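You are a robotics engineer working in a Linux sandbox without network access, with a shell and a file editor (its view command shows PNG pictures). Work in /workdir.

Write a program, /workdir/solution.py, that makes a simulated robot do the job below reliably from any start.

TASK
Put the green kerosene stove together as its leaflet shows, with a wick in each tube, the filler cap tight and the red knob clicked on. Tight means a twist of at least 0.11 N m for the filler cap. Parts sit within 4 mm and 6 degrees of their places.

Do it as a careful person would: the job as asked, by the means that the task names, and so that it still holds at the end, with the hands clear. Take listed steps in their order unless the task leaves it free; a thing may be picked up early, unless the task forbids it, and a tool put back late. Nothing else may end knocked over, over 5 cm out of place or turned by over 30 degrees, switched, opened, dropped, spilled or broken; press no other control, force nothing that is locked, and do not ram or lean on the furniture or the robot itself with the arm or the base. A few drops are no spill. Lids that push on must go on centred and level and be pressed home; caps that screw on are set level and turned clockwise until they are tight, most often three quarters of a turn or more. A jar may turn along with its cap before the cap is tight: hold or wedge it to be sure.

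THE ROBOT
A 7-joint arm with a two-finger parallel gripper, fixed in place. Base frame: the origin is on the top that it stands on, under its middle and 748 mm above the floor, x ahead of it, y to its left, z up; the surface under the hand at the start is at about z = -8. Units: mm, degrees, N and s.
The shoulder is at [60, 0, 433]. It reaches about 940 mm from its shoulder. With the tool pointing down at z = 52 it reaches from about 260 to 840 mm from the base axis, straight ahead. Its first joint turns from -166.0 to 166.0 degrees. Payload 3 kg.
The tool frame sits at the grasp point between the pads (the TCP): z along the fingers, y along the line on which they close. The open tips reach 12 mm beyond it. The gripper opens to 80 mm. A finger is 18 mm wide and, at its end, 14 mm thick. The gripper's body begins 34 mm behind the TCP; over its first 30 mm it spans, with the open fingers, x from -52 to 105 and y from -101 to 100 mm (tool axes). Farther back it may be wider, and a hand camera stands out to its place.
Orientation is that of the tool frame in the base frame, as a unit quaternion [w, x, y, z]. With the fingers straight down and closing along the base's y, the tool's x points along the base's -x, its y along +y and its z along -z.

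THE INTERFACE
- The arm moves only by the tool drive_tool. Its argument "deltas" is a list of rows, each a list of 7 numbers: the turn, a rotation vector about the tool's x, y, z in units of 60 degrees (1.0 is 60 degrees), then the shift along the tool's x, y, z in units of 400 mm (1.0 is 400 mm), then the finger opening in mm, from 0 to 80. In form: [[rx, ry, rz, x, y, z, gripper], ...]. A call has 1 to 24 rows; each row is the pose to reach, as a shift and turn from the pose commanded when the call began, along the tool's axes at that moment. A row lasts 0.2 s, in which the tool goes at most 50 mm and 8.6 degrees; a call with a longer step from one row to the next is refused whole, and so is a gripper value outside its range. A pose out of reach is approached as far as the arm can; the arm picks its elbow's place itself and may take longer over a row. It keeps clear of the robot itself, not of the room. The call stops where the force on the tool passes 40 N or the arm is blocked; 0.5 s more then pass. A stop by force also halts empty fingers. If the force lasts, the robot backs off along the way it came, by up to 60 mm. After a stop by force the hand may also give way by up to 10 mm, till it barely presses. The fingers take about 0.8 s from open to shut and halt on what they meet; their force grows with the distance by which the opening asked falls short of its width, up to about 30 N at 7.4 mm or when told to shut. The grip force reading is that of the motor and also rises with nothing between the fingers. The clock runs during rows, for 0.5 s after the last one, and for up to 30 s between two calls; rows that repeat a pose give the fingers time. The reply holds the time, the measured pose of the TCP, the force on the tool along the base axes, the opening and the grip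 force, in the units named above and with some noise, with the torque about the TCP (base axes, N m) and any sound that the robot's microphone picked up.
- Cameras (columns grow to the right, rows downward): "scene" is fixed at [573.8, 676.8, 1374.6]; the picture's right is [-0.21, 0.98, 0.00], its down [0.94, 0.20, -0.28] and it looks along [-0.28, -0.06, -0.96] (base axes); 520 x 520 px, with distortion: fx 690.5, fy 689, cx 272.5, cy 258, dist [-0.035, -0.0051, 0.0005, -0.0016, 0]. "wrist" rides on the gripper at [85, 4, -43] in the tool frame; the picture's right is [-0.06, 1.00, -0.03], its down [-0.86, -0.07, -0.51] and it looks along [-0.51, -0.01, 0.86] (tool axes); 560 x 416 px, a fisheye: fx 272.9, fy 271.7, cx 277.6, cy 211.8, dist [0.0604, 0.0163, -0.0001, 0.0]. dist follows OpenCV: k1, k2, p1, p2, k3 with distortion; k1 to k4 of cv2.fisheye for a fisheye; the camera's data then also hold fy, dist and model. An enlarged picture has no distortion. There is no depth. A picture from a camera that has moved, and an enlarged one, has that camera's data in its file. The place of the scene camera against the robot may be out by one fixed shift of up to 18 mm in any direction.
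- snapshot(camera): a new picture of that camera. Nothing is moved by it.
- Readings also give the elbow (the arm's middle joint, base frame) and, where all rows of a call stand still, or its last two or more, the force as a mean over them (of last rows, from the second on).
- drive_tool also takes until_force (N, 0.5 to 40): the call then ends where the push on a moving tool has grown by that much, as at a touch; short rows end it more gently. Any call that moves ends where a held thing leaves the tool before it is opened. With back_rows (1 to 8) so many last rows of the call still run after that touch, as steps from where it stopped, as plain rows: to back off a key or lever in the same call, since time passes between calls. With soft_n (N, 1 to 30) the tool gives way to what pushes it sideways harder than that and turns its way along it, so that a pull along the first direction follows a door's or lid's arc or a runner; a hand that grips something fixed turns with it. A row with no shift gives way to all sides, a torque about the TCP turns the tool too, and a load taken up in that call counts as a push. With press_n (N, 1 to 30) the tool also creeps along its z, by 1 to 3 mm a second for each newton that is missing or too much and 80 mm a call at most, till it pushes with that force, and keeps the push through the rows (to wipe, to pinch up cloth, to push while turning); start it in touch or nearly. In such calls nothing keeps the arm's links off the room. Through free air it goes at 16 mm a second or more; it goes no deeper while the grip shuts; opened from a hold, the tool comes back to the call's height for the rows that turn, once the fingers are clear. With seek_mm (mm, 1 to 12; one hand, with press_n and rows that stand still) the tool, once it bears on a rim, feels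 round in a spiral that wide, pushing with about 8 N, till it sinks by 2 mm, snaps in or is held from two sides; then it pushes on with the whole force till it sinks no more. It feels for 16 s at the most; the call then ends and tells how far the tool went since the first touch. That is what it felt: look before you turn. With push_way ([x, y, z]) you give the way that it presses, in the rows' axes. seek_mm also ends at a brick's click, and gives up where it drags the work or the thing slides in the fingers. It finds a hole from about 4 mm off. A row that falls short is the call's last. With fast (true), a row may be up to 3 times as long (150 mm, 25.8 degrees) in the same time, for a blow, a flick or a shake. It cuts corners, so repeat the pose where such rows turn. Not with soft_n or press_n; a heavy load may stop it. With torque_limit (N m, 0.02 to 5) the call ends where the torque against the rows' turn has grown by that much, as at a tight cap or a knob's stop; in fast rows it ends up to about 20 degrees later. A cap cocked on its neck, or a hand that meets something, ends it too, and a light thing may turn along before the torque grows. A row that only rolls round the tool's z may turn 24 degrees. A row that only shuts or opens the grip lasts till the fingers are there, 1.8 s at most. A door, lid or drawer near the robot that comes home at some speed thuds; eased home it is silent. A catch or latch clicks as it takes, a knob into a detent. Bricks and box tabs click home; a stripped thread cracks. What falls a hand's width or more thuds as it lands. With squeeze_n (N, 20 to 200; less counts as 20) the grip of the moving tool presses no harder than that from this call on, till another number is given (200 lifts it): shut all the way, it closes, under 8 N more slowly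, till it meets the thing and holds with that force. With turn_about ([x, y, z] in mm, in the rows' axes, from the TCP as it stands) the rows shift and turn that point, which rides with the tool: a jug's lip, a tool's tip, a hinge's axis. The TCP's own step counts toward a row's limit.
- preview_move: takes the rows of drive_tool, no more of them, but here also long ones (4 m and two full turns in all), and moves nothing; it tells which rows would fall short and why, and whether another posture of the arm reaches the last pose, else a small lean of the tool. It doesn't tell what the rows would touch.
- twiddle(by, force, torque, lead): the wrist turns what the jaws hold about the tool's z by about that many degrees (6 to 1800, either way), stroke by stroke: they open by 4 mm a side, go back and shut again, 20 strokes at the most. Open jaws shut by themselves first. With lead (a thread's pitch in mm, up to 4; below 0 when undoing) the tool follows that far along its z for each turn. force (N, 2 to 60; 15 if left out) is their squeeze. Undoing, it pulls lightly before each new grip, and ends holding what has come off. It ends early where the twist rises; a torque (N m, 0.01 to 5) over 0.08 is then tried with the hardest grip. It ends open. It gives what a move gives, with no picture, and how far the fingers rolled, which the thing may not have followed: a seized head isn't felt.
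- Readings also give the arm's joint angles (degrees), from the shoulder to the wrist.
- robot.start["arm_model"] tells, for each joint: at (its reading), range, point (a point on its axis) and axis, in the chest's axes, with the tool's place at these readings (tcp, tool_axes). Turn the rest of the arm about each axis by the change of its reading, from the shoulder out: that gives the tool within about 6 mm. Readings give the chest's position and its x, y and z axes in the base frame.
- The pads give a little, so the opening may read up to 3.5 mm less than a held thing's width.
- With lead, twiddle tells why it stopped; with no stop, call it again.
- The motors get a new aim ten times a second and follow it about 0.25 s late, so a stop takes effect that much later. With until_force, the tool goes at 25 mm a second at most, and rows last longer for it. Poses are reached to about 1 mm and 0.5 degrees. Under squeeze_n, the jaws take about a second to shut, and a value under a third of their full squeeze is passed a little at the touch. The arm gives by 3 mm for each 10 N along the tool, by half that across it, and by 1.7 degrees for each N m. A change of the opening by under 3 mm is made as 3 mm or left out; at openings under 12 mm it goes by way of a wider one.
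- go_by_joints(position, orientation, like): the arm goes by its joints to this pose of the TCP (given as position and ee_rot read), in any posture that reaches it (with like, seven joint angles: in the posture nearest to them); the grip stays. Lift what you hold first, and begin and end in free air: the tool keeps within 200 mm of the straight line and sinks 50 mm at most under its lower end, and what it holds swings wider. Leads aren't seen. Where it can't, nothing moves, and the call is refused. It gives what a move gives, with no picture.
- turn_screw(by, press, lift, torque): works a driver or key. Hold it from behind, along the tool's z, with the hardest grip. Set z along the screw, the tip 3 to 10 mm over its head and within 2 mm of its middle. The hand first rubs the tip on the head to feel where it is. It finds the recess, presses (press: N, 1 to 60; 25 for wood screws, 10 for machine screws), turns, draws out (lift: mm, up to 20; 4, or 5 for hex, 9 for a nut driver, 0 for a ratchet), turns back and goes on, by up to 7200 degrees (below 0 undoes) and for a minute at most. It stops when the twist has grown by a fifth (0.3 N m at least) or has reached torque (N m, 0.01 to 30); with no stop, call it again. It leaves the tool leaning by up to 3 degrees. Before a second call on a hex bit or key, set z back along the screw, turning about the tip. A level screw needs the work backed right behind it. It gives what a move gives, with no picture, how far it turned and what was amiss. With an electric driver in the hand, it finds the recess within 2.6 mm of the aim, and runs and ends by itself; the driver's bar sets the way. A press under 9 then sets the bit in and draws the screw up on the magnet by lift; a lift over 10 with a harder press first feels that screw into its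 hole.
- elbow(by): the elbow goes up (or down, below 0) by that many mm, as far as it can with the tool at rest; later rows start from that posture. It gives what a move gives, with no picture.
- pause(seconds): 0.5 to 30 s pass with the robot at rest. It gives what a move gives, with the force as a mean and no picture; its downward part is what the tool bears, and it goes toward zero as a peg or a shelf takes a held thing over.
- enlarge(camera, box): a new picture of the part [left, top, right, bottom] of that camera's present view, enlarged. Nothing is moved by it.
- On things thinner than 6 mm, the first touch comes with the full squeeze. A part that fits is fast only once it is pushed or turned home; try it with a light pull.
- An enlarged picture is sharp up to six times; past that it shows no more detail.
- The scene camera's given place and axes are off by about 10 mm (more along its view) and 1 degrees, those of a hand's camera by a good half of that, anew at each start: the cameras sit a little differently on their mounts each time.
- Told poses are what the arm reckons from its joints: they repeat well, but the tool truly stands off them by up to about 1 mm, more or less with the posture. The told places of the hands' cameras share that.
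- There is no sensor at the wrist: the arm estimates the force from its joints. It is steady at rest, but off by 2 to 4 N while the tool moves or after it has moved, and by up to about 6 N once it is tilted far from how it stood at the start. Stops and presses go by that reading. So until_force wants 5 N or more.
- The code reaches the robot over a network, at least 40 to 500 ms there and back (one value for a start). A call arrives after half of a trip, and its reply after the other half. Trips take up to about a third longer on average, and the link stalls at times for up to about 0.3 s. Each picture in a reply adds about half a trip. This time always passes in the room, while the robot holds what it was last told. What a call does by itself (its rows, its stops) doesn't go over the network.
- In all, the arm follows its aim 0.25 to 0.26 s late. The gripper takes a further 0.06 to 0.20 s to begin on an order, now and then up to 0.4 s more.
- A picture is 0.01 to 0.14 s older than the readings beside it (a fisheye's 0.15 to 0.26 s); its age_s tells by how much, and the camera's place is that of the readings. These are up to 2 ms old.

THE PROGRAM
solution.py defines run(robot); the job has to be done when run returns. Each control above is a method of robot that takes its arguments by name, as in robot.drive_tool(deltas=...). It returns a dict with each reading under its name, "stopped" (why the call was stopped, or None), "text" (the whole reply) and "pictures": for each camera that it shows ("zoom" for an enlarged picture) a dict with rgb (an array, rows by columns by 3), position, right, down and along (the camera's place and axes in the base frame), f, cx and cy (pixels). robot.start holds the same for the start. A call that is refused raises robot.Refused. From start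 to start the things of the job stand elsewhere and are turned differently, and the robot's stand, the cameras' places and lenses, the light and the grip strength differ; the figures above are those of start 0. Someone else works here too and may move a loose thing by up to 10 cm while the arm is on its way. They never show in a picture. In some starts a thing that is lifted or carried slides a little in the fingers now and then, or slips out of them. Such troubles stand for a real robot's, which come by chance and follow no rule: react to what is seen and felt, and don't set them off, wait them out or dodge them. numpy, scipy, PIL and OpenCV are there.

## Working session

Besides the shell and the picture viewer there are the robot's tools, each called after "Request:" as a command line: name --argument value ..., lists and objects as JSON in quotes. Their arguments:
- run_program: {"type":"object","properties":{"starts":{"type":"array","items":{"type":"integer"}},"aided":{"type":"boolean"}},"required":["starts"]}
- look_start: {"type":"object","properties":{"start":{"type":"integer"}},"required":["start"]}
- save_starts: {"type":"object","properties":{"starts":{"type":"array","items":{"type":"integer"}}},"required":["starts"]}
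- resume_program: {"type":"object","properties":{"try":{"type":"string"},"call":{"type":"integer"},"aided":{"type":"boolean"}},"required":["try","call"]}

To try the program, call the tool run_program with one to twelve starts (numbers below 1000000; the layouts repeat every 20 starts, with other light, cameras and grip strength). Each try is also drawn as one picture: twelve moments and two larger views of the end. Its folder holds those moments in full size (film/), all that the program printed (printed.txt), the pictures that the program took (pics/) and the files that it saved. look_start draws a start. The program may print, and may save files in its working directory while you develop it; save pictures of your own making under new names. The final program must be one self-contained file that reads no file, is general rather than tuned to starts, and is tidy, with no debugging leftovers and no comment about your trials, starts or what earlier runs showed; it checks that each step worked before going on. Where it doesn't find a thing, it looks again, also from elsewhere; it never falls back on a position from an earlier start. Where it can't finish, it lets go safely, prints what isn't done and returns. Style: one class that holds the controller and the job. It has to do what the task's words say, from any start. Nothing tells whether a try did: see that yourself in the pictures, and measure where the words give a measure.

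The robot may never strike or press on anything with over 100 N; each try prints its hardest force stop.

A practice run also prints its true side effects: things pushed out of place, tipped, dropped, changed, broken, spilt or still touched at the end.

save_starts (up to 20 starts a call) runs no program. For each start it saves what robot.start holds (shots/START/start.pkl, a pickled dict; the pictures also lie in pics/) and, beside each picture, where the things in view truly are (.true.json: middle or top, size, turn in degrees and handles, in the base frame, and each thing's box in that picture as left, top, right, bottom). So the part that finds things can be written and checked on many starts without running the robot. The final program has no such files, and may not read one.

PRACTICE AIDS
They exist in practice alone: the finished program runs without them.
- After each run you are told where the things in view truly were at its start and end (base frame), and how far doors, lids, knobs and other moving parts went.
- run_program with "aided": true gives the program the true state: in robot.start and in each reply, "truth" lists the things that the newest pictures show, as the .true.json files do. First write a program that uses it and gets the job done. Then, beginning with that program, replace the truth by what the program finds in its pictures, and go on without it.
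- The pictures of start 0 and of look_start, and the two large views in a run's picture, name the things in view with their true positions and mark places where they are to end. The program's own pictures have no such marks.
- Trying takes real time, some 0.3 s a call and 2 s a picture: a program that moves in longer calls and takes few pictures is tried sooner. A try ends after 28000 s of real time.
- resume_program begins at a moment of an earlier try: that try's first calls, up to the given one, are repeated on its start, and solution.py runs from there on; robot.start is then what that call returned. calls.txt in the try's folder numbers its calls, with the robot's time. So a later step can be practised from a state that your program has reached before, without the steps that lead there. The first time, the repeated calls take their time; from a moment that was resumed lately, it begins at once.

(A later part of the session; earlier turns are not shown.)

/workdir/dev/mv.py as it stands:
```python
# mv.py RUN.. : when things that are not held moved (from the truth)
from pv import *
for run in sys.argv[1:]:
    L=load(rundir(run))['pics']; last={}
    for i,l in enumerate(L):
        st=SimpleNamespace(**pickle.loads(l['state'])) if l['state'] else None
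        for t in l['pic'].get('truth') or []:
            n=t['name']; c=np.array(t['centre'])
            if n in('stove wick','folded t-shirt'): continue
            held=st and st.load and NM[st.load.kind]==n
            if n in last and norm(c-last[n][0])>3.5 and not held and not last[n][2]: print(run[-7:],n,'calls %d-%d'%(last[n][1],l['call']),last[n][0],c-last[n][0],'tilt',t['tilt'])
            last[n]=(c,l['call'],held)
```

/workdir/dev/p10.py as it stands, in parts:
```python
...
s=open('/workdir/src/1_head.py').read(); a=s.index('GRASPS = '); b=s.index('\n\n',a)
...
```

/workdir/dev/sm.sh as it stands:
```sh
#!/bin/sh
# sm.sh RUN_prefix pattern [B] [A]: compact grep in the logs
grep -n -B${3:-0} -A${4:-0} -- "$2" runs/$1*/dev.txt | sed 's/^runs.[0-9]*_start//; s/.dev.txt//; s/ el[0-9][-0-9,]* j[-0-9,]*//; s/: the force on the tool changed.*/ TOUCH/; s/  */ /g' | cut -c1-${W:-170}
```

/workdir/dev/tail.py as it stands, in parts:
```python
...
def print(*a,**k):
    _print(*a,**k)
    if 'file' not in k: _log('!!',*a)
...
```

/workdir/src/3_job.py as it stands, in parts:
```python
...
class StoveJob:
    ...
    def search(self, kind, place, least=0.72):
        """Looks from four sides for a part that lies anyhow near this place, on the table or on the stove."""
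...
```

Request:
run_program --starts '[314,315,316,320,321,322,323,324,325,326,327,328]' --aided true

```text
start 314: the program ran to its end; ended at 1145 s after 433 calls; force stops 0; side effects: none; picture: runs/037_start314/film.png
truly, at the start (base frame, mm): stove tank middle [453.0, -123.0, 60.0], turned 70.0 degrees; stove wick middle [669.0, -14.0, 34.0], turned 99.0 degrees; stove wick middle [638.0, 16.0, 34.0], turned 87.0 degrees; stove wick middle [700.0, 17.0, 34.0], turned -6.0 degrees; stove wick middle [669.0, 47.0, 34.0], turned 118.0 degrees; stove wick middle [731.0, 48.0, 34.0], turned 46.0 degrees; stove wick middle [700.0, 78.0, 34.0], turned -47.0 degrees; inner flame sleeve middle [833.0, 134.0, 44.0], turned -53.0 degrees; outer flame sleeve middle [730.0, 191.0, 52.0], turned -71.0 degrees; flame spreader middle [381.0, -406.0, 14.0], turned 61.0 degrees; heat shield middle [576.0, 100.0, 59.0], turned -114.0 degrees; pot stand middle [244.0, -252.0, 74.0], turned 55.0 degrees; filler cap middle [291.0, -83.0, 8.0], turned 53.0 degrees; wick knob middle [436.0, -311.0, 9.0], turned -137.0 degrees; wick holder middle [684.0, 32.0, 13.0], turned 45.0 degrees; stove leaflet middle [409.0, 236.0, 123.0], turned 57.0 degrees
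truly, at the end (base frame, mm): stove tank middle [453.0, -123.0, 60.0], turned 70.0 degrees; stove wick middle [466.0, -89.0, 115.0], turned 70.0 degrees; stove wick middle [441.0, -156.0, 115.0], turned 47.0 degrees; stove wick middle [431.0, -95.0, 115.0], turned -126.0 degrees; stove wick middle [477.0, -150.0, 115.0], turned 118.0 degrees; stove wick middle [419.0, -129.0, 115.0], turned -34.0 degrees; inner flame sleeve middle [454.0, -123.0, 131.0], turned -134.0 degrees; outer flame sleeve middle [453.0, -122.0, 126.0], turned -113.0 degrees; flame spreader middle [453.0, -123.0, 180.0], turned -48.0 degrees; heat shield middle [455.0, -123.0, 122.0], turned -135.0 degrees; pot stand middle [453.0, -122.0, 136.0], turned 70.0 degrees; filler cap middle [537.0, -153.0, 74.0], turned 53.0 degrees
The stove is put together.

start 315: the program ran to its end; ended at 1046 s after 414 calls; force stops 0; side effects: none; picture: runs/037_start315/film.png
truly, at the start (base frame, mm): stove tank middle [141.0, 481.0, 50.0], turned 122.0 degrees; stove wick middle [96.0, 753.0, 24.0], turned 82.0 degrees; stove wick middle [84.0, 712.0, 24.0], turned 8.0 degrees; stove wick middle [55.0, 764.0, 24.0], turned 123.0 degrees; stove wick middle [43.0, 723.0, 24.0], turned -45.0 degrees; stove wick middle [13.0, 776.0, 24.0], turned -41.0 degrees; stove wick middle [2.0, 735.0, 24.0], turned 154.0 degrees; inner flame sleeve middle [-120.0, 772.0, 34.0], turned 30.0 degrees; outer flame sleeve middle [-182.0, 681.0, 42.0], turned 151.0 degrees; flame spreader middle [309.0, 376.0, 5.0], turned 173.0 degrees; heat shield middle [-28.0, 614.0, 49.0], turned 121.0 degrees; pot stand middle [242.0, 226.0, 64.0], turned 40.0 degrees; filler cap middle [316.0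, 560.0, -1.0], turned 143.0 degrees; wick knob middle [255.0, 629.0, 0.0], turned -128.0 degrees; stove leaflet middle [-164.0, 411.0, 117.0], turned 140.0 degrees; wick holder middle [49.0, 744.0, 4.0], turned 164.0 degrees
truly, at the end (base frame, mm): stove tank middle [142.0, 481.0, 50.0], turned 122.0 degrees; stove wick middle [107.0, 481.0, 104.0], turned 83.0 degrees; stove wick middle [126.0, 451.0, 104.0], turned -30.0 degrees; stove wick middle [177.0, 482.0, 104.0], turned 167.0 degrees; stove wick middle [161.0, 452.0, 104.0], turned -100.0 degrees; stove wick middle [159.0, 513.0, 104.0], turned 95.0 degrees; inner flame sleeve middle [142.0, 481.0, 120.0], turned 52.0 degrees; outer flame sleeve middle [142.0, 482.0, 115.0], turned 116.0 degrees; flame spreader middle [143.0, 482.0, 168.0], turned 104.0 degrees; heat shield middle [142.0, 481.0, 111.0], turned 120.0 degrees; pot stand middle [143.0, 481.0, 125.0], turned 122.0 degrees; filler cap middle [217.0, 527.0, 64.0], turned 166.0 degrees; wick knob middle [64.0, 523.0, 68.0], turned 163.0 degrees; stove leaflet middle [-164.0, 411.0, 117.0], turned 140.0 degrees
The stove is put together.

start 316: the program ran to its end; ended at 3256 s after 1173 calls; force stops 0; side effects: kero outer on the floor; picture: runs/037_start316/film.png
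truly, at the start (base frame, mm): stove tank middle [433.0, 219.0, 51.0], turned 100.0 degrees; stove wick middle [452.0, 564.0, 25.0], turned 134.0 degrees; stove wick middle [411.0, 552.0, 25.0], turned 31.0 degrees; stove wick middle [440.0, 606.0, 25.0], turned 31.0 degrees; stove wick middle [399.0, 593.0, 25.0], turned -33.0 degrees; stove wick middle [428.0, 647.0, 25.0], turned -18.0 degrees; stove wick middle [387.0, 635.0, 25.0], turned -17.0 degrees; inner flame sleeve middle [650.0, 586.0, 35.0], turned 142.0 degrees; outer flame sleeve middle [595.0, 497.0, 43.0], turned -46.0 degrees; flame spreader middle [514.0, 25.0, 6.0], turned 163.0 degrees; heat shield middle [428.0, 445.0, 50.0], turned 100.0 degrees; pot stand middle [362.0, -31.0, 65.0], turned 92.0 degrees; filler cap middle [567.0, 65.0, 0.0], turned 170.0 degrees; wick knob middle [515.0, -73.0, 1.0], turned -158.0 degrees; plunger middle [326.0, -164.0, 51.0], turned 34.0 degrees; barrel lid middle [445.0, -191.0, 2.0], turned 29.0 degrees
truly, at the end (base frame, mm): stove tank middle [434.0, 219.0, 51.0], turned 99.0 degrees; stove wick middle [467.0, 207.0, 105.0], turned 93.0 degrees; stove wick middle [462.0, 242.0, 105.0], turned -1.0 degrees; stove wick middle [439.0, 185.0, 105.0], turned -54.0 degrees; stove wick middle [428.0, 254.0, 105.0], turned -59.0 degrees; inner flame sleeve middle [433.0, 219.0, 121.0], turned 141.0 degrees; outer flame sleeve middle [1095.0, -250.0, -699.0], turned 56.0 degrees; flame spreader middle [434.0, 219.0, 169.0], turned 103.0 degrees; heat shield middle [428.0, 445.0, 50.0], turned 100.0 degrees; pot stand middle [362.0, -31.0, 65.0], turned 92.0 degrees; filler cap middle [520.0, 233.0, 65.0], turned -110.0 degrees; wick knob middle [377.0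, 288.0, 69.0], turned -17.0 degrees; press bridge middle [510.0, -659.0, 1.0], turned 85.0 degrees; enamel dish middle [340.0, -654.0, 6.0], turned 85.0 degrees; press base middle [408.0, -454.0, 46.0], turned 85.0 degrees; clamp nut middle [545.0, -426.0, -1.0], turned 85.0 degrees
outer sleeve: it slipped out of the fingers
outer sleeve: it was not found
outer sleeve: it was not found
outer sleeve: it was not found
outer sleeve: it was not found
outer sleeve: it was not found
Stopped: the outer sleeve could not be put on. Not done: outer sleeve, heat shield, pot stand

start 320: the program ran to its end; ended at 1281 s after 490 calls; force stops 0; side effects: none; picture: runs/037_start320/film.png
truly, at the start (base frame, mm): stove tank middle [168.0, 498.0, 50.0], turned 137.0 degrees; stove wick middle [99.0, 714.0, 25.0], turned -81.0 degrees; stove wick middle [65.0, 688.0, 25.0], turned -174.0 degrees; stove wick middle [72.0, 748.0, 25.0], turned 160.0 degrees; stove wick middle [39.0, 721.0, 25.0], turned -180.0 degrees; stove wick middle [46.0, 781.0, 25.0], turned 47.0 degrees; stove wick middle [13.0, 755.0, 25.0], turned -90.0 degrees; inner flame sleeve middle [-211.0, 667.0, 35.0], turned -61.0 degrees; outer flame sleeve middle [-94.0, 791.0, 42.0], turned 103.0 degrees; flame spreader middle [395.0, 460.0, 6.0], turned -66.0 degrees; heat shield middle [-19.0, 605.0, 50.0], turned 131.0 degrees; pot stand middle [340.0, 301.0, 64.0], turned 131.0 degrees; filler cap middle [170.0, 672.0, 0.0], turned -160.0 degrees; wick knob middle [506.0, 362.0, 1.0], turned 172.0 degrees; plunger middle [414.0, 166.0, 58.0], turned 98.0 degrees; barrel lid middle [505.0, 227.0, 1.0], turned 124.0 degrees
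truly, at the end (base frame, mm): stove tank middle [168.0, 498.0, 50.0], turned 137.0 degrees; stove wick middle [143.0, 523.0, 104.0], turned -114.0 degrees; stove wick middle [134.0, 488.0, 104.0], turned 16.0 degrees; stove wick middle [202.0, 509.0, 104.0], turned 27.0 degrees; stove wick middle [160.0, 465.0, 104.0], turned -6.0 degrees; stove wick middle [193.0, 475.0, 104.0], turned -54.0 degrees; inner flame sleeve middle [169.0, 498.0, 119.0], turned -95.0 degrees; outer flame sleeve middle [167.0, 499.0, 115.0], turned 78.0 degrees; flame spreader middle [168.0, 497.0, 167.0], turned 171.0 degrees; heat shield middle [169.0, 498.0, 110.0], turned 58.0 degrees; pot stand middle [167.0, 499.0, 124.0], turned 137.0 degrees; filler cap middle [227.0, 561.0, 64.0], turned 155.0 degrees; wick knob middle [83.0, 519.0, 68.0], turned 138.0 degrees; stove leaflet middle [-70.0, 373.0, 120.0], turned 136.0 degrees
spreader: the hand met something on its way down
The stove is put together.

start 321: the program ran to its end; ended at 1318 s after 485 calls; force stops 1, the hardest at 40 N; side effects: none; picture: runs/037_start321/film.png
truly, at the start (base frame, mm): stove tank middle [162.0, 479.0, 57.0], turned 52.0 degrees; stove wick middle [160.0, 705.0, 32.0], turned 44.0 degrees; stove wick middle [132.0, 673.0, 32.0], turned 178.0 degrees; stove wick middle [127.0, 733.0, 32.0], turned -177.0 degrees; stove wick middle [100.0, 700.0, 32.0], turned -159.0 degrees; stove wick middle [94.0, 760.0, 32.0], turned -47.0 degrees; stove wick middle [67.0, 727.0, 32.0], turned 28.0 degrees; inner flame sleeve middle [-26.0, 807.0, 41.0], turned -126.0 degrees; outer flame sleeve middle [-118.0, 710.0, 49.0], turned -145.0 degrees; flame spreader middle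 [523.0, 295.0, 12.0], turned -131.0 degrees; heat shield middle [-5.0, 604.0, 56.0], turned 144.0 degrees; pot stand middle [312.0, 249.0, 71.0], turned 177.0 degrees; filler cap middle [441.0, 368.0, 6.0], turned 82.0 degrees; wick knob middle [247.0, 648.0, 7.0], turned -161.0 degrees; stove leaflet middle [-119.0, 430.0, 126.0], turned 137.0 degrees
truly, at the end (base frame, mm): stove tank middle [161.0, 480.0, 57.0], turned 52.0 degrees; stove wick middle [127.0, 485.0, 111.0], turned 66.0 degrees; stove wick middle [196.0, 475.0, 111.0], turned 40.0 degrees; stove wick middle [174.0, 448.0, 111.0], turned 83.0 degrees; stove wick middle [183.0, 508.0, 111.0], turned -54.0 degrees; stove wick middle [139.0, 452.0, 111.0], turned -90.0 degrees; inner flame sleeve middle [162.0, 480.0, 127.0], turned 116.0 degrees; outer flame sleeve middle [160.0, 479.0, 122.0], turned 177.0 degrees; flame spreader middle [163.0, 480.0, 175.0], turned -80.0 degrees; heat shield middle [161.0, 481.0, 117.0], turned 136.0 degrees; pot stand middle [161.0, 480.0, 132.0], turned 171.0 degrees; filler cap middle [230.0, 426.0, 71.0], turned -26.0 degrees; wick knob middle [173.0, 567.0, 75.0], turned -15.0 degrees; stove leaflet middle [-119.0, 430.0, 126.0], turned 137.0 degrees; wick holder middle [113.0, 716.0, 11.0], turned 140.0 degrees
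red knob: it isn't where it was
red knob: the tank isn't seen where it was
The stove is put together.

start 322: the program ran to its end; ended at 1076 s after 448 calls; force stops 0; side effects: none; picture: runs/037_start322/film.png
truly, at the start (base frame, mm): stove tank middle [86.0, 523.0, 55.0], turned 135.0 degrees; stove wick middle [80.0, 747.0, 30.0], turned 105.0 degrees; stove wick middle [52.0, 716.0, 30.0], turned 22.0 degrees; stove wick middle [50.0, 776.0, 30.0], turned 102.0 degrees; stove wick middle [21.0, 745.0, 30.0], turned 65.0 degrees; stove wick middle [19.0, 805.0, 30.0], turned -147.0 degrees; stove wick middle [-10.0, 774.0, 30.0], turned -26.0 degrees; inner flame sleeve middle [-130.0, 790.0, 39.0], turned -99.0 degrees; outer flame sleeve middle [-233.0, 744.0, 47.0], turned -140.0 degrees; flame spreader middle [404.0, 331.0, 11.0], turned 177.0 degrees; heat shield middle [-129.0, 613.0, 55.0], turned -52.0 degrees; pot stand middle [196.0, 247.0, 69.0], turned 161.0 degrees; filler cap middle [242.0, 474.0, 5.0], turned -92.0 degrees; wick knob middle [365.0, 456.0, 6.0], turned -44.0 degrees; cross handle middle [482.0, 265.0, 11.0], turned 89.0 degrees; barrel lid middle [353.0, 237.0, 6.0], turned 100.0 degrees
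truly, at the end (base frame, mm): stove tank middle [86.0, 524.0, 55.0], turned 135.0 degrees; stove wick middle [63.0, 549.0, 108.0], turned 120.0 degrees; stove wick middle [53.0, 516.0, 108.0], turned -4.0 degrees; stove wick middle [110.0, 500.0, 108.0], turned 105.0 degrees; stove wick middle [77.0, 491.0, 108.0], turned 79.0 degrees; stove wick middle [120.0, 533.0, 108.0], turned -122.0 degrees; inner flame sleeve middle [86.0, 524.0, 124.0], turned -114.0 degrees; outer flame sleeve middle [86.0, 523.0, 119.0], turned -178.0 degrees; flame spreader middle [87.0, 524.0, 171.0], turned -138.0 degrees; heat shield middle [87.0, 524.0, 115.0], turned -58.0 degrees; pot stand middle [87.0, 525.0, 129.0], turned 134.0 degrees; filler cap middle [148.0, 585.0, 68.0], turned 161.0 degrees; wick knob middle [2.0, 547.0, 72.0], turned 10.0 degrees; stove leaflet middle [-233.0, 445.0, 129.0], turned 135.0 degrees; wick holder middle [35.0, 760.0, 10.0], turned 137.0 degrees
heat shield: it isn't where it was
The stove is put together.

start 323: the program ran to its end; ended at 1018 s after 416 calls; force stops 0; side effects: none; picture: runs/037_start323/film.png
truly, at the start (base frame, mm): stove tank middle [423.0, 318.0, 48.0], turned 104.0 degrees; stove wick middle [525.0, 508.0, 24.0], turned -134.0 degrees; stove wick middle [484.0, 503.0, 24.0], turned 27.0 degrees; stove wick middle [520.0, 549.0, 24.0], turned 96.0 degrees; stove wick middle [479.0, 544.0, 24.0], turned -162.0 degrees; stove wick middle [515.0, 590.0, 24.0], turned 13.0 degrees; stove wick middle [474.0, 585.0, 24.0], turned -156.0 degrees; inner flame sleeve middle [536.0, 693.0, 33.0], turned -18.0 degrees; outer flame sleeve middle [395.0, 531.0, 40.0], turned -80.0 degrees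; flame spreader middle [576.0, 49.0, 5.0], turned 64.0 degrees; heat shield middle [363.0, 662.0, 48.0], turned 96.0 degrees; pot stand middle [378.0, 46.0, 62.0], turned 177.0 degrees; filler cap middle [603.0, 311.0, -1.0], turned 71.0 degrees; wick knob middle [574.0, 146.0, 0.0], turned -151.0 degrees; stove leaflet middle [175.0, 458.0, 118.0], turned 94.0 degrees; wick holder middle [499.0, 546.0, 4.0], turned 97.0 degrees
truly, at the end (base frame, mm): stove tank middle [423.0, 318.0, 48.0], turned 104.0 degrees; stove wick middle [431.0, 285.0, 101.0], turned 20.0 degrees; stove wick middle [391.0, 328.0, 101.0], turned 29.0 degrees; stove wick middle [456.0, 308.0, 101.0], turned -169.0 degrees; stove wick middle [399.0, 295.0, 101.0], turned -85.0 degrees; inner flame sleeve middle [424.0, 318.0, 116.0], turned -124.0 degrees; outer flame sleeve middle [424.0, 319.0, 112.0], turned -117.0 degrees; flame spreader middle [424.0, 318.0, 163.0], turned 28.0 degrees; heat shield middle [424.0, 319.0, 107.0], turned 89.0 degrees; pot stand middle [423.0, 318.0, 121.0], turned -137.0 degrees; filler cap middle [506.0, 338.0, 62.0], turned 24.0 degrees; wick knob middle [364.0, 380.0, 66.0], turned -107.0 degrees; stove leaflet middle [175.0, 458.0, 118.0], turned 94.0 degrees; wick holder middle [500.0, 546.0, 4.0], turned 97.0 degrees
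The stove is put together.

start 324: the program ran to its end; ended at 998 s after 382 calls; force stops 0; side effects: none; picture: runs/037_start324/film.png
truly, at the start (base frame, mm): stove tank middle [118.0, 447.0, 48.0], turned 129.0 degrees; stove wick middle [222.0, 583.0, 24.0], turned 50.0 degrees; stove wick middle [195.0, 555.0, 24.0], turned 178.0 degrees; stove wick middle [195.0, 610.0, 24.0], turned -41.0 degrees; stove wick middle [167.0, 582.0, 24.0], turned -174.0 degrees; stove wick middle [167.0, 638.0, 24.0], turned -155.0 degrees; stove wick middle [139.0, 610.0, 24.0], turned -169.0 degrees; inner flame sleeve middle [37.0, 722.0, 33.0], turned 31.0 degrees; outer flame sleeve middle [-132.0, 699.0, 40.0], turned 107.0 degrees; flame spreader middle [421.0, 326.0, 7.0], turned 113.0 degrees; heat shield middle [288.0, 224.0, 47.0], turned 129.0 degrees; pot stand middle [-20.0, 600.0, 60.0], turned 160.0 degrees; filler cap middle [545.0, 226.0, 1.0], turned 22.0 degrees; wick knob middle [289.0, 477.0, 2.0], turned 35.0 degrees; barrel lid middle [477.0, 158.0, 3.0], turned 145.0 degrees; press barrel middle [449.0, 57.0, 42.0], turned 157.0 degrees
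truly, at the end (base frame, mm): stove tank middle [119.0, 448.0, 48.0], turned 129.0 degrees; stove wick middle [98.0, 473.0, 97.0], turned 68.0 degrees; stove wick middle [107.0, 418.0, 97.0], turned -22.0 degrees; stove wick middle [150.0, 453.0, 97.0], turned 164.0 degrees; stove wick middle [86.0, 443.0, 97.0], turned 133.0 degrees; stove wick middle [139.0, 423.0, 97.0], turned 168.0 degrees; inner flame sleeve middle [119.0, 447.0, 111.0], turned 69.0 degrees; outer flame sleeve middle [119.0, 448.0, 107.0], turned 77.0 degrees; flame spreader middle [119.0, 448.0, 156.0], turned 152.0 degrees; heat shield middle [118.0, 449.0, 103.0], turned 148.0 degrees; pot stand middle [118.0, 449.0, 116.0], turned 128.0 degrees; filler cap middle [181.0, 498.0, 60.0], turned 95.0 degrees; wick knob middle [43.0, 477.0, 64.0], turned -7.0 degrees; wick holder middle [181.0, 596.0, 6.0], turned 135.0 degrees; stove leaflet middle [-169.0, 401.0, 122.0], turned 131.0 degrees
The stove is put together.

start 325: the program ran to its end; ended at 3096 s after 1235 calls; force stops 0; side effects: kero outer on the floor; picture: runs/037_start325/film.png
truly, at the start (base frame, mm): stove tank middle [92.0, 468.0, 50.0], turned 154.0 degrees; stove wick middle [95.0, 676.0, 26.0], turned -81.0 degrees; stove wick middle [61.0, 656.0, 26.0], turned -17.0 degrees; stove wick middle [75.0, 711.0, 26.0], turned 3.0 degrees; stove wick middle [41.0, 690.0, 26.0], turned -139.0 degrees; stove wick middle [54.0, 745.0, 26.0], turned 178.0 degrees; stove wick middle [20.0, 724.0, 26.0], turned 11.0 degrees; inner flame sleeve middle [-20.0, 780.0, 36.0], turned -157.0 degrees; outer flame sleeve middle [-227.0, 702.0, 43.0], turned 148.0 degrees; flame spreader middle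 [336.0, 397.0, 8.0], turned 179.0 degrees; heat shield middle [271.0, 251.0, 50.0], turned -136.0 degrees; pot stand middle [-65.0, 612.0, 63.0], turned 133.0 degrees; filler cap middle [397.0, 459.0, 3.0], turned 103.0 degrees; wick knob middle [475.0, 383.0, 4.0], turned -121.0 degrees; stove leaflet middle [-177.0, 419.0, 121.0], turned 138.0 degrees; wick holder middle [58.0, 700.0, 7.0], turned 121.0 degrees
truly, at the end (base frame, mm): stove tank middle [92.0, 468.0, 50.0], turned 154.0 degrees; stove wick middle [63.0, 482.0, 101.0], turned -107.0 degrees; stove wick middle [122.0, 454.0, 101.0], turned -34.0 degrees; stove wick middle [65.0, 450.0, 101.0], turned -43.0 degrees; stove wick middle [119.0, 486.0, 101.0], turned -105.0 degrees; stove wick middle [94.0, 435.0, 101.0], turned 142.0 degrees; stove wick middle [89.0, 501.0, 101.0], turned -24.0 degrees; inner flame sleeve middle [92.0, 469.0, 115.0], turned 94.0 degrees; flame spreader middle [92.0, 469.0, 160.0], turned -88.0 degrees; heat shield middle [271.0, 251.0, 50.0], turned -136.0 degrees; pot stand middle [-67.0, 614.0, 63.0], turned 134.0 degrees; filler cap middle [128.0, 541.0, 63.0], turned -36.0 degrees; wick knob middle [9.0, 463.0, 67.0], turned -47.0 degrees; stove leaflet middle [-177.0, 419.0, 121.0], turned 138.0 degrees; wick holder middle [58.0, 700.0, 7.0], turned 121.0 degrees
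spreader: it slipped out of the fingers
outer sleeve: it slipped out of the fingers
outer sleeve: it was not found
outer sleeve: it was not found
outer sleeve: it was not found
outer sleeve: it was not found
outer sleeve: it was not found
Stopped: the outer sleeve could not be put on. Not done: outer sleeve, heat shield, pot stand

start 326: the program ran to its end; ended at 1187 s after 456 calls; force stops 0; side effects: none; picture: runs/037_start326/film.png
truly, at the start (base frame, mm): stove tank middle [154.0, 450.0, 52.0], turned 135.0 degrees; stove wick middle [172.0, 644.0, 27.0], turned -31.0 degrees; stove wick middle [143.0, 615.0, 27.0], turned 43.0 degrees; stove wick middle [143.0, 674.0, 27.0], turned 9.0 degrees; stove wick middle [114.0, 644.0, 27.0], turned -47.0 degrees; stove wick middle [114.0, 703.0, 27.0], turned -101.0 degrees; stove wick middle [84.0, 674.0, 27.0], turned -3.0 degrees; inner flame sleeve middle [4.0, 795.0, 36.0], turned 170.0 degrees; outer flame sleeve middle [-162.0, 646.0, 44.0], turned -146.0 degrees; flame spreader middle [535.0, 341.0, 8.0], turned -60.0 degrees; heat shield middle [-7.0, 595.0, 51.0], turned 154.0 degrees; pot stand middle [355.0, 216.0, 65.0], turned 122.0 degrees; filler cap middle [226.0, 604.0, 2.0], turned -129.0 degrees; wick knob middle [396.0, 471.0, 3.0], turned 51.0 degrees; stove leaflet middle [-137.0, 399.0, 123.0], turned 139.0 degrees; folded t-shirt middle [-408.0, 283.0, 36.0], turned -40.0 degrees
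truly, at the end (base frame, mm): stove tank middle [154.0, 450.0, 52.0], turned 135.0 degrees; stove wick middle [145.0, 418.0, 104.0], turned -6.0 degrees; stove wick middle [178.0, 426.0, 104.0], turned 38.0 degrees; stove wick middle [129.0, 474.0, 104.0], turned -7.0 degrees; stove wick middle [187.0, 459.0, 104.0], turned -122.0 degrees; stove wick middle [121.0, 441.0, 104.0], turned -166.0 degrees; inner flame sleeve middle [154.0, 450.0, 119.0], turned 167.0 degrees; outer flame sleeve middle [155.0, 450.0, 115.0], turned -150.0 degrees; flame spreader middle [154.0, 449.0, 166.0], turned -15.0 degrees; heat shield middle [154.0, 450.0, 110.0], turned 129.0 degrees; pot stand middle [154.0, 450.0, 124.0], turned 134.0 degrees; filler cap middle [214.0, 510.0, 65.0], turned -56.0 degrees; wick knob middle [71.0, 472.0, 69.0], turned 116.0 degrees; stove leaflet middle [-137.0, 399.0, 123.0], turned 139.0 degrees; wick holder middle [128.0, 659.0, 7.0], turned 135.0 degrees
inner sleeve: it isn't where it was
The stove is put together.

start 327: the program ran to its end; ended at 1007 s after 416 calls; force stops 0; side effects: none; picture: runs/037_start327/film.png
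truly, at the start (base frame, mm): stove tank middle [185.0, 501.0, 49.0], turned 127.0 degrees; stove wick middle [169.0, 717.0, 24.0], turned 52.0 degrees; stove wick middle [138.0, 687.0, 24.0], turned -175.0 degrees; stove wick middle [140.0, 748.0, 24.0], turned -146.0 degrees; stove wick middle [109.0, 718.0, 24.0], turned -24.0 degrees; stove wick middle [110.0, 778.0, 24.0], turned -19.0 degrees; stove wick middle [79.0, 749.0, 24.0], turned 53.0 degrees; inner flame sleeve middle [27.0, 811.0, 33.0], turned -162.0 degrees; outer flame sleeve middle [-96.0, 751.0, 41.0], turned 40.0 degrees; flame spreader middle [376.0, 299.0, 4.0], turned 35.0 degrees; heat shield middle [-22.0, 617.0, 49.0], turned 120.0 degrees; pot stand middle [227.0, 257.0, 63.0], turned 140.0 degrees; filler cap middle [360.0, 365.0, -2.0], turned 128.0 degrees; wick knob middle [504.0, 425.0, -1.0], turned 71.0 degrees; barrel lid middle [451.0, 254.0, 0.0], turned 171.0 degrees; press barrel middle [477.0, 124.0, 40.0], turned 179.0 degrees
truly, at the end (base frame, mm): stove tank middle [185.0, 501.0, 49.0], turned 127.0 degrees; stove wick middle [163.0, 530.0, 103.0], turned 59.0 degrees; stove wick middle [206.0, 474.0, 103.0], turned -57.0 degrees; stove wick middle [198.0, 534.0, 103.0], turned -23.0 degrees; stove wick middle [220.0, 506.0, 103.0], turned 51.0 degrees; inner flame sleeve middle [184.0, 502.0, 119.0], turned 96.0 degrees; outer flame sleeve middle [184.0, 502.0, 114.0], turned 39.0 degrees; flame spreader middle [184.0, 503.0, 167.0], turned -4.0 degrees; heat shield middle [184.0, 501.0, 109.0], turned 75.0 degrees; pot stand middle [184.0, 502.0, 124.0], turned -113.0 degrees; filler cap middle [254.0, 554.0, 63.0], turned 92.0 degrees; wick holder middle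 [124.0, 733.0, 3.0], turned 134.0 degrees
heat shield: it slipped out of the fingers
The stove is put together.

start 328: the program ran to its end; ended at 1080 s after 421 calls; force stops 0; side effects: none; picture: runs/037_start328/film.png
truly, at the start (base frame, mm): stove tank middle [439.0, 327.0, 49.0], turned 76.0 degrees; stove wick middle [587.0, 504.0, 24.0], turned 134.0 degrees; stove wick middle [546.0, 498.0, 24.0], turned -169.0 degrees; stove wick middle [580.0, 546.0, 24.0], turned 18.0 degrees; stove wick middle [539.0, 539.0, 24.0], turned -99.0 degrees; stove wick middle [574.0, 587.0, 24.0], turned 122.0 degrees; stove wick middle [532.0, 580.0, 24.0], turned 164.0 degrees; inner flame sleeve middle [508.0, 700.0, 34.0], turned 131.0 degrees; outer flame sleeve middle [352.0, 695.0, 41.0], turned -1.0 degrees; flame spreader middle [585.0, -40.0, 5.0], turned 154.0 degrees; heat shield middle [370.0, 558.0, 49.0], turned 87.0 degrees; pot stand middle [380.0, 26.0, 63.0], turned -169.0 degrees; filler cap middle [613.0, 305.0, -1.0], turned 155.0 degrees; wick knob middle [523.0, 114.0, 0.0], turned 137.0 degrees; wick holder middle [560.0, 542.0, 4.0], turned 99.0 degrees; stove leaflet middle [175.0, 475.0, 118.0], turned 92.0 degrees
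truly, at the end (base frame, mm): stove tank middle [440.0, 328.0, 49.0], turned 77.0 degrees; stove wick middle [415.0, 351.0, 102.0], turned 137.0 degrees; stove wick middle [407.0, 318.0, 102.0], turned 24.0 degrees; stove wick middle [432.0, 294.0, 102.0], turned -123.0 degrees; stove wick middle [465.0, 304.0, 102.0], turned 171.0 degrees; inner flame sleeve middle [440.0, 327.0, 117.0], turned 118.0 degrees; outer flame sleeve middle [440.0, 327.0, 113.0], turned -13.0 degrees; flame spreader middle [439.0, 328.0, 165.0], turned -159.0 degrees; heat shield middle [441.0, 328.0, 108.0], turned 54.0 degrees; pot stand middle [440.0, 327.0, 122.0], turned -163.0 degrees; filler cap middle [523.0, 308.0, 63.0], turned 95.0 degrees; stove leaflet middle [175.0, 475.0, 118.0], turned 92.0 degrees; wick holder middle [560.0, 542.0, 4.0], turned 99.0 degrees
The stove is put together.
```

```bash
cd /workdir; W=170 dev/sm.sh 037 'slipped out' 5 0 | grep -v confirm; W=200 dev/sm.sh 037_start321 'passed its limit' 6 3; W=170 dev/sm.sh 037_start320 '!! spreader' 9 0 | grep -v confirm
```

```text
316-509-369 t1028 follow<feel<lower [642.4 496.5 96.3] h90 F [-0.4 1.5 1. ] Mz 0.07 g 17.2 0.1
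316-510-370 t1029 grip<take<pick [642.5 496.6 96.5] h90 F [-0.1 1.9 1.1] Mz 0.04 g 2.4 26.5
316-511-371 t1031 follow<rise<take [642.8 496.4 126.1] h90 F [-0.4 0.5 -1.9] Mz 0.07 g 2.4 26.4
316-512- > plan_turn cost 20.6
316-513-372 t1033 follow<fly<place [609.4 419.5 225.6] h92 F [0.4 0.9 0.2] Mz -0.14 g 0.0 19.9 stopped in row 6: the held thing left the tool; the commanded pose is now t
316:514:!! outer sleeve: it slipped out of the fingers
--
325-427-302 t734 follow<feel<lower [337.4 397.5 21.2] h110 F [-0.2 0. 2. ] Mz -0.07 g 29.3 0.2
325-428-303 t735 grip<take<pick [337.4 397.5 21.1] h110 F [0. 0. 2.] Mz -0.08 g 13.0 42.8
325-429-304 t736 follow<rise<take [337.4 397.5 50.5] h110 F [-0.2 1.2 0.7] Mz -0.06 g 0.0 30.6 stopped in row 5: the held thing left the tool; the commanded pose is now t
325:430:!! spreader: it slipped out of the fingers
--
325-521-393 t942 follow<feel<lower [-269.3 693.9 94.4] h102 F [0.5 1.6 2.4] Mz -0.04 g 16.8 0.0
325-522-394 t943 grip<take<pick [-269.2 694. 94.4] h102 F [0.8 1.6 3.3] Mz -0.04 g 1.6 43.0
325-523-395 t944 follow<rise<take [-269.5 693.3 124. ] h102 F [ 0. 0.8 -1.1] Mz -0.15 g 1.6 42.9
325-524- > plan_turn cost 22.6
325-525-396 t950 follow<fly<place [ 16.9 507.5 283.7] h141 F [-0.6 0.9 -1.4] Mz -0.11 g 0.3 42.8
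325:526:!! outer sleeve: it slipped out of the fingers
--
327-536- #91 track_load<line_up shield 0.51 [186.3 498.3 177.8] tilt 1.5 err [ 2.7 -5.2 2.9] tilt 1 slide [ 0.2 -0.2 -0.2] [-0.2 1.4 -0.7]
327-537- #91 track_load<line_up shield 0.92 [184.5 504.8 175.1] tilt 1.5 err [-0. -0.4 0.2] tilt 1 slide [-0.2 0.8 0.6] [1.5 0.6 3.2]
327-538- #91 track_tank<line_up tank 0.79 [186.1 500.8 -9.3] tilt 0.0 yaw 127.4 err [ 1.1 -0.2 0.4] tilt 0 yaw 0.4 
327-539-389 t943 follow<feel<place [236.2 539.9 296.4] h131 F [ 2.2 -0.7 -0.8] Mz -0.02 g 1.8 40.9
327-540-390 t948 follow<feel<lower [237. 539. 191.7] h131 F [ 2. 0.7 -1. ] Mz 0.1 g 0.7 41.6
327:541:!! heat shield: it slipped out of the fingers
107- #36 track_load<line_up cap 0.98 [228.4 427. 78.3] tilt 0.6 err [-0.6 2. -0.6] tilt 0 slide [-0.1 0. 0.1] [ 0.2 -0.2 -0. ]
108- #36 track_load<line_up cap 0.98 [228.4 427. 78.3] tilt 0.6 err [-0.6 2. -0.6] tilt 0 slide [-0.1 0. 0.1] [ 0.2 -0.2 -0. ]
109- #36 track_tank<line_up tank 0.72 [160. 481.1 -3.3] tilt 0.0 yaw 51.9 err [-2. 2.1 -1.3] tilt 0 yaw -0.1 
110-89 t257 follow<settle<place [230. 425.5 97.3] h152 F [ 0.8 -0.4 -2.9] Mz -0.08 g 29.2 34.8
111-90 t258 follow<settle<place [229.8 426.5 97. ] h152 F [-0.3 -0.5 -2.9] Mz -0.09 g 29.2 33.6
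112-91 t260 follow<feel<place [229.6 426.1 88.3] h152 F [-1.2 -0.5 -2.2] Mz -0.01 g 29.2 33.8 stopped in row 6 TOUCH
113:92 t262 follow<feel<place [229.5 425.4 84.4] h152 F [-1.1 -3.4 -1.8] Mz 0.06 g 29.2 34.0 stopped in row 4: the force on the tool passed its limit at 
114-93 t263 follow<feel<place [229.5 425.4 84.4] h152 F [-0.3 -1. -2. ] Mz 0.03 g 29.2 33.8 stopped in row 2 TOUCH
115-94 t265 release<place [229.5 425.4 84.4] h152 F [-0.9 -0.5 -2.4] Mz 0.05 g 37.2 0.1
116-95 t266 follow<rise<place [228.8 424.9 109.3] h152 F [ 0.5 -1.1 -1.2] Mz 0.1 g 37.2 0.1
464- #81 locate inner 0.94 [168.4 497. 76.1] tilt 0.3 err [-0.5 -0.8 -0.2] tilt 0 
465- #81 locate inner 0.94 [168.4 497. 76.1] tilt 0.3 err [-0.5 -0.8 -0.2] tilt 0 
466- > plan_grip spreader cost 5.4 strain 3.7 turn 131 tilt 7 slant 7
467- > plan_grip spreader cost 5.4 strain 3.7 turn 131 tilt 7 slant 7
468-322 t825 follow<fly<take [394.9 460. 154.7] h-130 F [-0.2 1. 0.1] Mz -0.01 g 29.8 0.1
471-324 t830 follow<feel<lower [394.6 460.8 72.4] h-130 F [0.5 0.2 1.6] Mz 0.22 g 29.8 0.0 stopped in row 10 TOUCH
472-325 t832 follow<feel<lower [395. 461.2 72.2] h-130 F [1.1 2.1 3.1] Mz 0.15 g 29.8 0.0 stopped in row 3 TOUCH
473:!! spreader: the hand met something on its way down
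```

View /workdir/runs/037_start325/film.png

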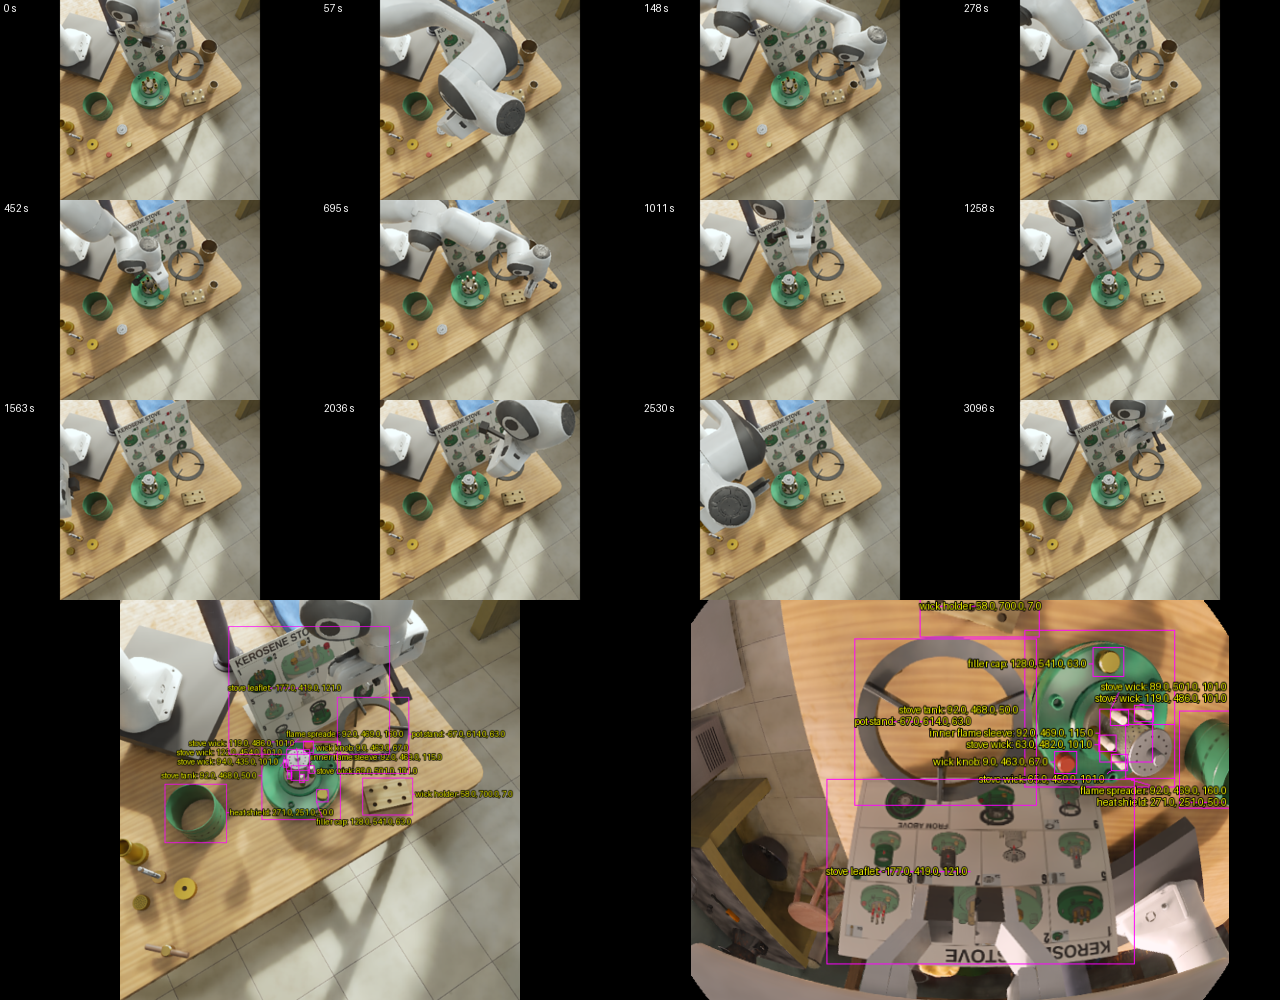

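```bash
cd /workdir && cat > dev/t_sl.py <<'E'
import re,glob
thin=[]
for f in sorted(glob.glob('runs/01[7-9]*/dev.txt')+glob.glob('runs/02[2-9]*/dev.txt')+glob.glob('runs/0[3-9]*/dev.txt')):
    g0=None; prev=''; seq=[]; kind=''; inj=False
    for l in open(f):
        k=re.search(r'> plan_grip (\w+)',l); kind=k.group(1) if k else kind
        m=re.search(r' g ([\d.]+) ([\d.]+) ',l)
        if 'INJECT' in l: inj=True
        if m:
            g=tuple(map(float,m.groups()))
            if 'grip<take' in l: g0=g; seq=[]; inj=False
            if g0 and 'release' in l:
                if g0[0]<4: thin.append((g0[1],kind[:2],g0[0],min(s[0] for s in seq),round(min(s[1] for s in seq)/g0[1],2)))
                g0=None
            if g0: seq.append(g); prev=l
        if ('slipped out' in l or 'did not close' in l) and not inj: print(f[5:17],kind,g0,seq[-1],'%.2f'%(seq[-1][1]/g0[1]),'LEFT' if 'left the tool' in prev else '-',prev.split()[2][:22],'CLOSE' if 'close' in l else ''); g0=None
thin.sort(key=lambda t:t[3]); print(len(thin),thin[:14]); print(min(t[4] for t in thin),sorted(t[2] for t in thin)[:8])
E
python dev/t_sl.py
```

```text
Traceback (most recent call last):
  File "/workdir/dev/t_sl.py", line 16, in <module>
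    if ('slipped out' in l or 'did not close' in l) and not inj: print(f[5:17],kind,g0,seq[-1],'%.2f'%(seq[-1][1]/g0[1]),'LEFT' if 'left the tool' in prev else '-',prev.split()[2][:22],'CLOSE' if 'close' in l else ''); g0=None
                                                                                       ~~~^^^^
IndexError: list index out of range
```

```bash
cd /workdir && sed -i "s/and not inj: print/and not inj and g0 and seq: print/; s/ g (\[\\\\d.\]+) (\[\\\\d.\]+) '/ g ([\\\\d.]+) ([\\\\d.]+)'/" dev/t_sl.py && python dev/t_sl.py
```

```text
019_start0/d shield (1.1, 30.3) (0.0, 23.3) 0.77 LEFT follow<fly<place 
019_start11/ inner (43.2, 29.6) (0.0, 21.8) 0.74 LEFT follow<fly<place 
019_start22/ cap (28.9, 27.8) (0.0, 21.1) 0.76 LEFT follow<fly<place 
022_start1/d spreader (14.0, 34.2) (0.0, 25.5) 0.75 LEFT follow<rise<take 
022_start18/ cap (28.7, 30.5) (0.0, 22.4) 0.73 LEFT follow<fly<set_down 
023_start16/ stand (20.9, 41.4) (0.0, 31.8) 0.77 LEFT follow<rise<take 
023_start18/ inner (45.5, 29.5) (17.4, 0.1) 0.00 LEFT follow<rise<take 
023_start2/d cap (27.4, 25.5) (0.0, 17.4) 0.68 LEFT follow<fly<set_down 
023_start2/d cap (28.3, 24.9) (0.0, 19.6) 0.79 LEFT follow<rise<take 
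023_start2/d cap (29.2, 24.8) (0.0, 19.5) 0.79 LEFT follow<fly<set_down 
024_start44/ outer (1.1, 40.2) (0.0, 31.2) 0.78 LEFT follow<feel<lower 
024_start50/ outer (2.4, 32.6) (0.0, 25.2) 0.77 LEFT follow<fly<place 
024_start54/ inner (47.6, 39.2) (0.0, 31.2) 0.80 - follow<fly<place 
024_start59/ outer (1.9, 37.6) (0.0, 29.4) 0.78 LEFT follow<rise<take 
025_start1/d knob (25.9, 34.2) (0.0, 17.1) 0.50 LEFT follow 
025_start1/d spreader (14.3, 34.1) (0.0, 26.0) 0.76 LEFT follow<rise<take 
025_start10/ stand (19.1, 27.8) (0.0, 21.0) 0.76 LEFT follow<fly<set_down 
025_start17/ cap (0.0, 34.1) (0.0, 34.1) 1.00 - grip<take<pick CLOSE
025_start17/ inner (46.7, 44.1) (1.0, 0.1) 0.00 LEFT follow<rise<take 
025_start19/ knob (0.0, 25.4) (0.0, 25.4) 1.00 - grip<take<pick CLOSE
025_start19/ wick (7.6, 33.2) (0.0, 25.9) 0.78 LEFT follow<fly<set_down 
025_start2/d inner (46.2, 25.1) (0.0, 17.4) 0.69 - follow<rise<withdraw 
025_start2/d inner (44.9, 25.1) (0.0, 19.4) 0.77 - follow<fly<place 
033_start300 cap (29.3, 28.8) (0.0, 22.4) 0.78 LEFT follow<fly<place 
037_start316 outer (2.4, 26.5) (0.0, 19.9) 0.75 LEFT follow<fly<place 
037_start325 spreader (13.0, 42.8) (0.0, 30.6) 0.71 LEFT follow<rise<take 
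037_start325 outer (1.6, 43.0) (0.3, 42.8) 1.00 - follow<fly<place 
037_start327 shield (1.8, 40.8) (0.7, 41.6) 1.02 - follow<feel<lower 
121 [(39.6, 'ou', 0.6, 0.6, 0.98), (38.1, 'ou', 0.8, 0.8, 0.99), (44.1, 'ou', 1.0, 0.8, 1.0), (40.4, 'sh', 0.8, 0.8, 0.98), (27.6, 'ou', 1.2, 0.8, 1.0), (27.6, 'sh', 0.8, 0.8, 1.0), (30.4, 'ou', 1.0, 0.8, 0.98), (38.8, 'ou', 1.1, 0.8, 0.99), (40.9, 'sh', 0.9, 0.9, 1.0), (41.0, 'ou', 0.9, 0.9, 1.0), (41.0, 'ou', 0.9, 0.9, 0.99), (41.2, 'sh', 0.9, 0.9, 0.99), (38.3, 'sh', 1.0, 1.0, 1.0), (29.8, 'sh', 1.8, 1.0, 1.0)]
0.95 [0.6, 0.8, 0.8, 0.8, 0.9, 0.9, 0.9, 0.9]
```

```bash
cd /workdir && grep -n "^32[2-9] " runs/037_start320/dev.txt | cut -c1-200; grep -n "plan_grip spreader" runs/037_start320/dev.txt; python dev/mv.py runs/037_start320; grep -n "confirm<take spreader" runs/037_start320/dev.txt | cut -c1-100 | uniq; K=1.3 python dev/pv.py 037_start320 2 82; sed -n 60,112p runs/037_start321/dev.txt | grep "measure_tank\|track_tank\|confirm" | cut -c1-120 | uniq
```

```text
468:322 t825 follow<fly<take  [394.9 460.  154.7] h-130 F [-0.2  1.   0.1] Mz -0.01 g 29.8 0.1 el631,-116 j16,40,38,-35,45,-154
471:324 t830 follow<feel<lower  [394.6 460.8  72.4] h-130 F [0.5 0.2 1.6] Mz 0.22 g 29.8 0.0 el579,-120 j21,51,31,-41,39,-150 stopped in row 10: the force on the tool changed by as much 
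472:325 t832 follow<feel<lower  [395.  461.2  72.2] h-130 F [1.1 2.1 3.1] Mz 0.15 g 29.8 0.0 el578,-120 j21,51,32,-41,39,-150 stopped in row 3: the force on the tool changed by as much a
474:326 t833 follow<rise<withdraw  [393.7 460.4 101.6] h-130 F [-0.1  0.   0.3] Mz -0.05 g 29.8 0.1 el599,-121 j19,47,34,-39,41,-151
475:327 t838 follow<swing<fly  [391.8 459.6 379.4] h-130 F [0.8 0.9 1.4] Mz -0.02 g 29.8 0.1 el734,-50 j-2,12,59,-12,56,-167
476:328 t841 go_by_joints<swing<fly go_by_joints [364.8 421.  400.4] h-130 F [0.6 0.9 0.9] Mz 0.11 g 29.8 0.1 el753,-4 j65,-3,-11,-1,56,-175
477:329 t843 follow<fly<withdraw  [394.3 460.9 299.5] h-130 F [-0.1  0.4  0.6] Mz 0.33 g 29.8 0.1 el713,12 j63,17,-10,4,55,-179
466:  > plan_grip spreader cost 5.4 strain 3.7 turn 131 tilt 7 slant 7
467:  > plan_grip spreader cost 5.4 strain 3.7 turn 131 tilt 7 slant 7
545:  > plan_grip spreader cost 14.9 strain 7.9 turn 101 tilt 28 slant 28
546:  > plan_grip spreader cost 14.9 strain 7.9 turn 101 tilt 28 slant 28
tart320 pot stand calls 56-59 [340. 301.  64.] [ 7. 50.  0.] tilt 0
tart320 filler cap calls 100-161 [227. 561.  68.] [ 0.  0. -4.] tilt 0
tart320 pot stand calls 165-171 [347. 351.  64.] [-22.  -5.   0.] tilt 0
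469:   #82 confirm<take spreader 0.82 [394.  459.9  -8. ] tilt 0.0  err [-1.  -0.1  0.1] tilt 0 
470:   #82 confirm<take spreader 0.82 [394.  459.9  -8. ] tilt 0.0  err [-1.  -0.1  0.1] tilt 0 
548:   #121 confirm<take spreader 0.81 [394.2 460.   -8. ] tilt 0.0  err [-0.8  0.   0.1] tilt 0 
549:   #121 confirm<take spreader 0.82 [394.2 460.   -8. ] tilt 0.0  err [-0.8  0.   0.1] tilt 0 
551:   #122 confirm<take spreader 0.66 [393.8 460.3  -8. ] tilt 0.0  err [-1.2  0.3  0.1] tilt 0 
552:   #122 confirm<take spreader 0.71 [393.5 460.2  -8. ] tilt 0.0  err [-1.5  0.2  0.1] tilt 0 
   #33 confirm<take cap 0.95 [440.  369.6  -3.3] tilt 0.0  err [-1.   1.6 -1.1] tilt 0 
   #33 confirm<take cap 0.94 [440.  369.6  -3.3] tilt 0.0  err [-1.   1.6 -1.1] tilt 0 
   #34 confirm<take cap 0.92 [439.4 369.1  -3.3] tilt 0.0  err [-1.6  1.1 -1.1] tilt 0 
   #35 track_tank<line_up tank 0.79 [159.9 481.1  -3.3] tilt 0.0 yaw 51.7 err [-2.1  2.1 -1.3] tilt 0 yaw -0.3 
   #36 track_tank<line_up tank 0.72 [160.  481.1  -3.3] tilt 0.0 yaw 51.9 err [-2.   2.1 -1.3] tilt 0 yaw -0.1 
```

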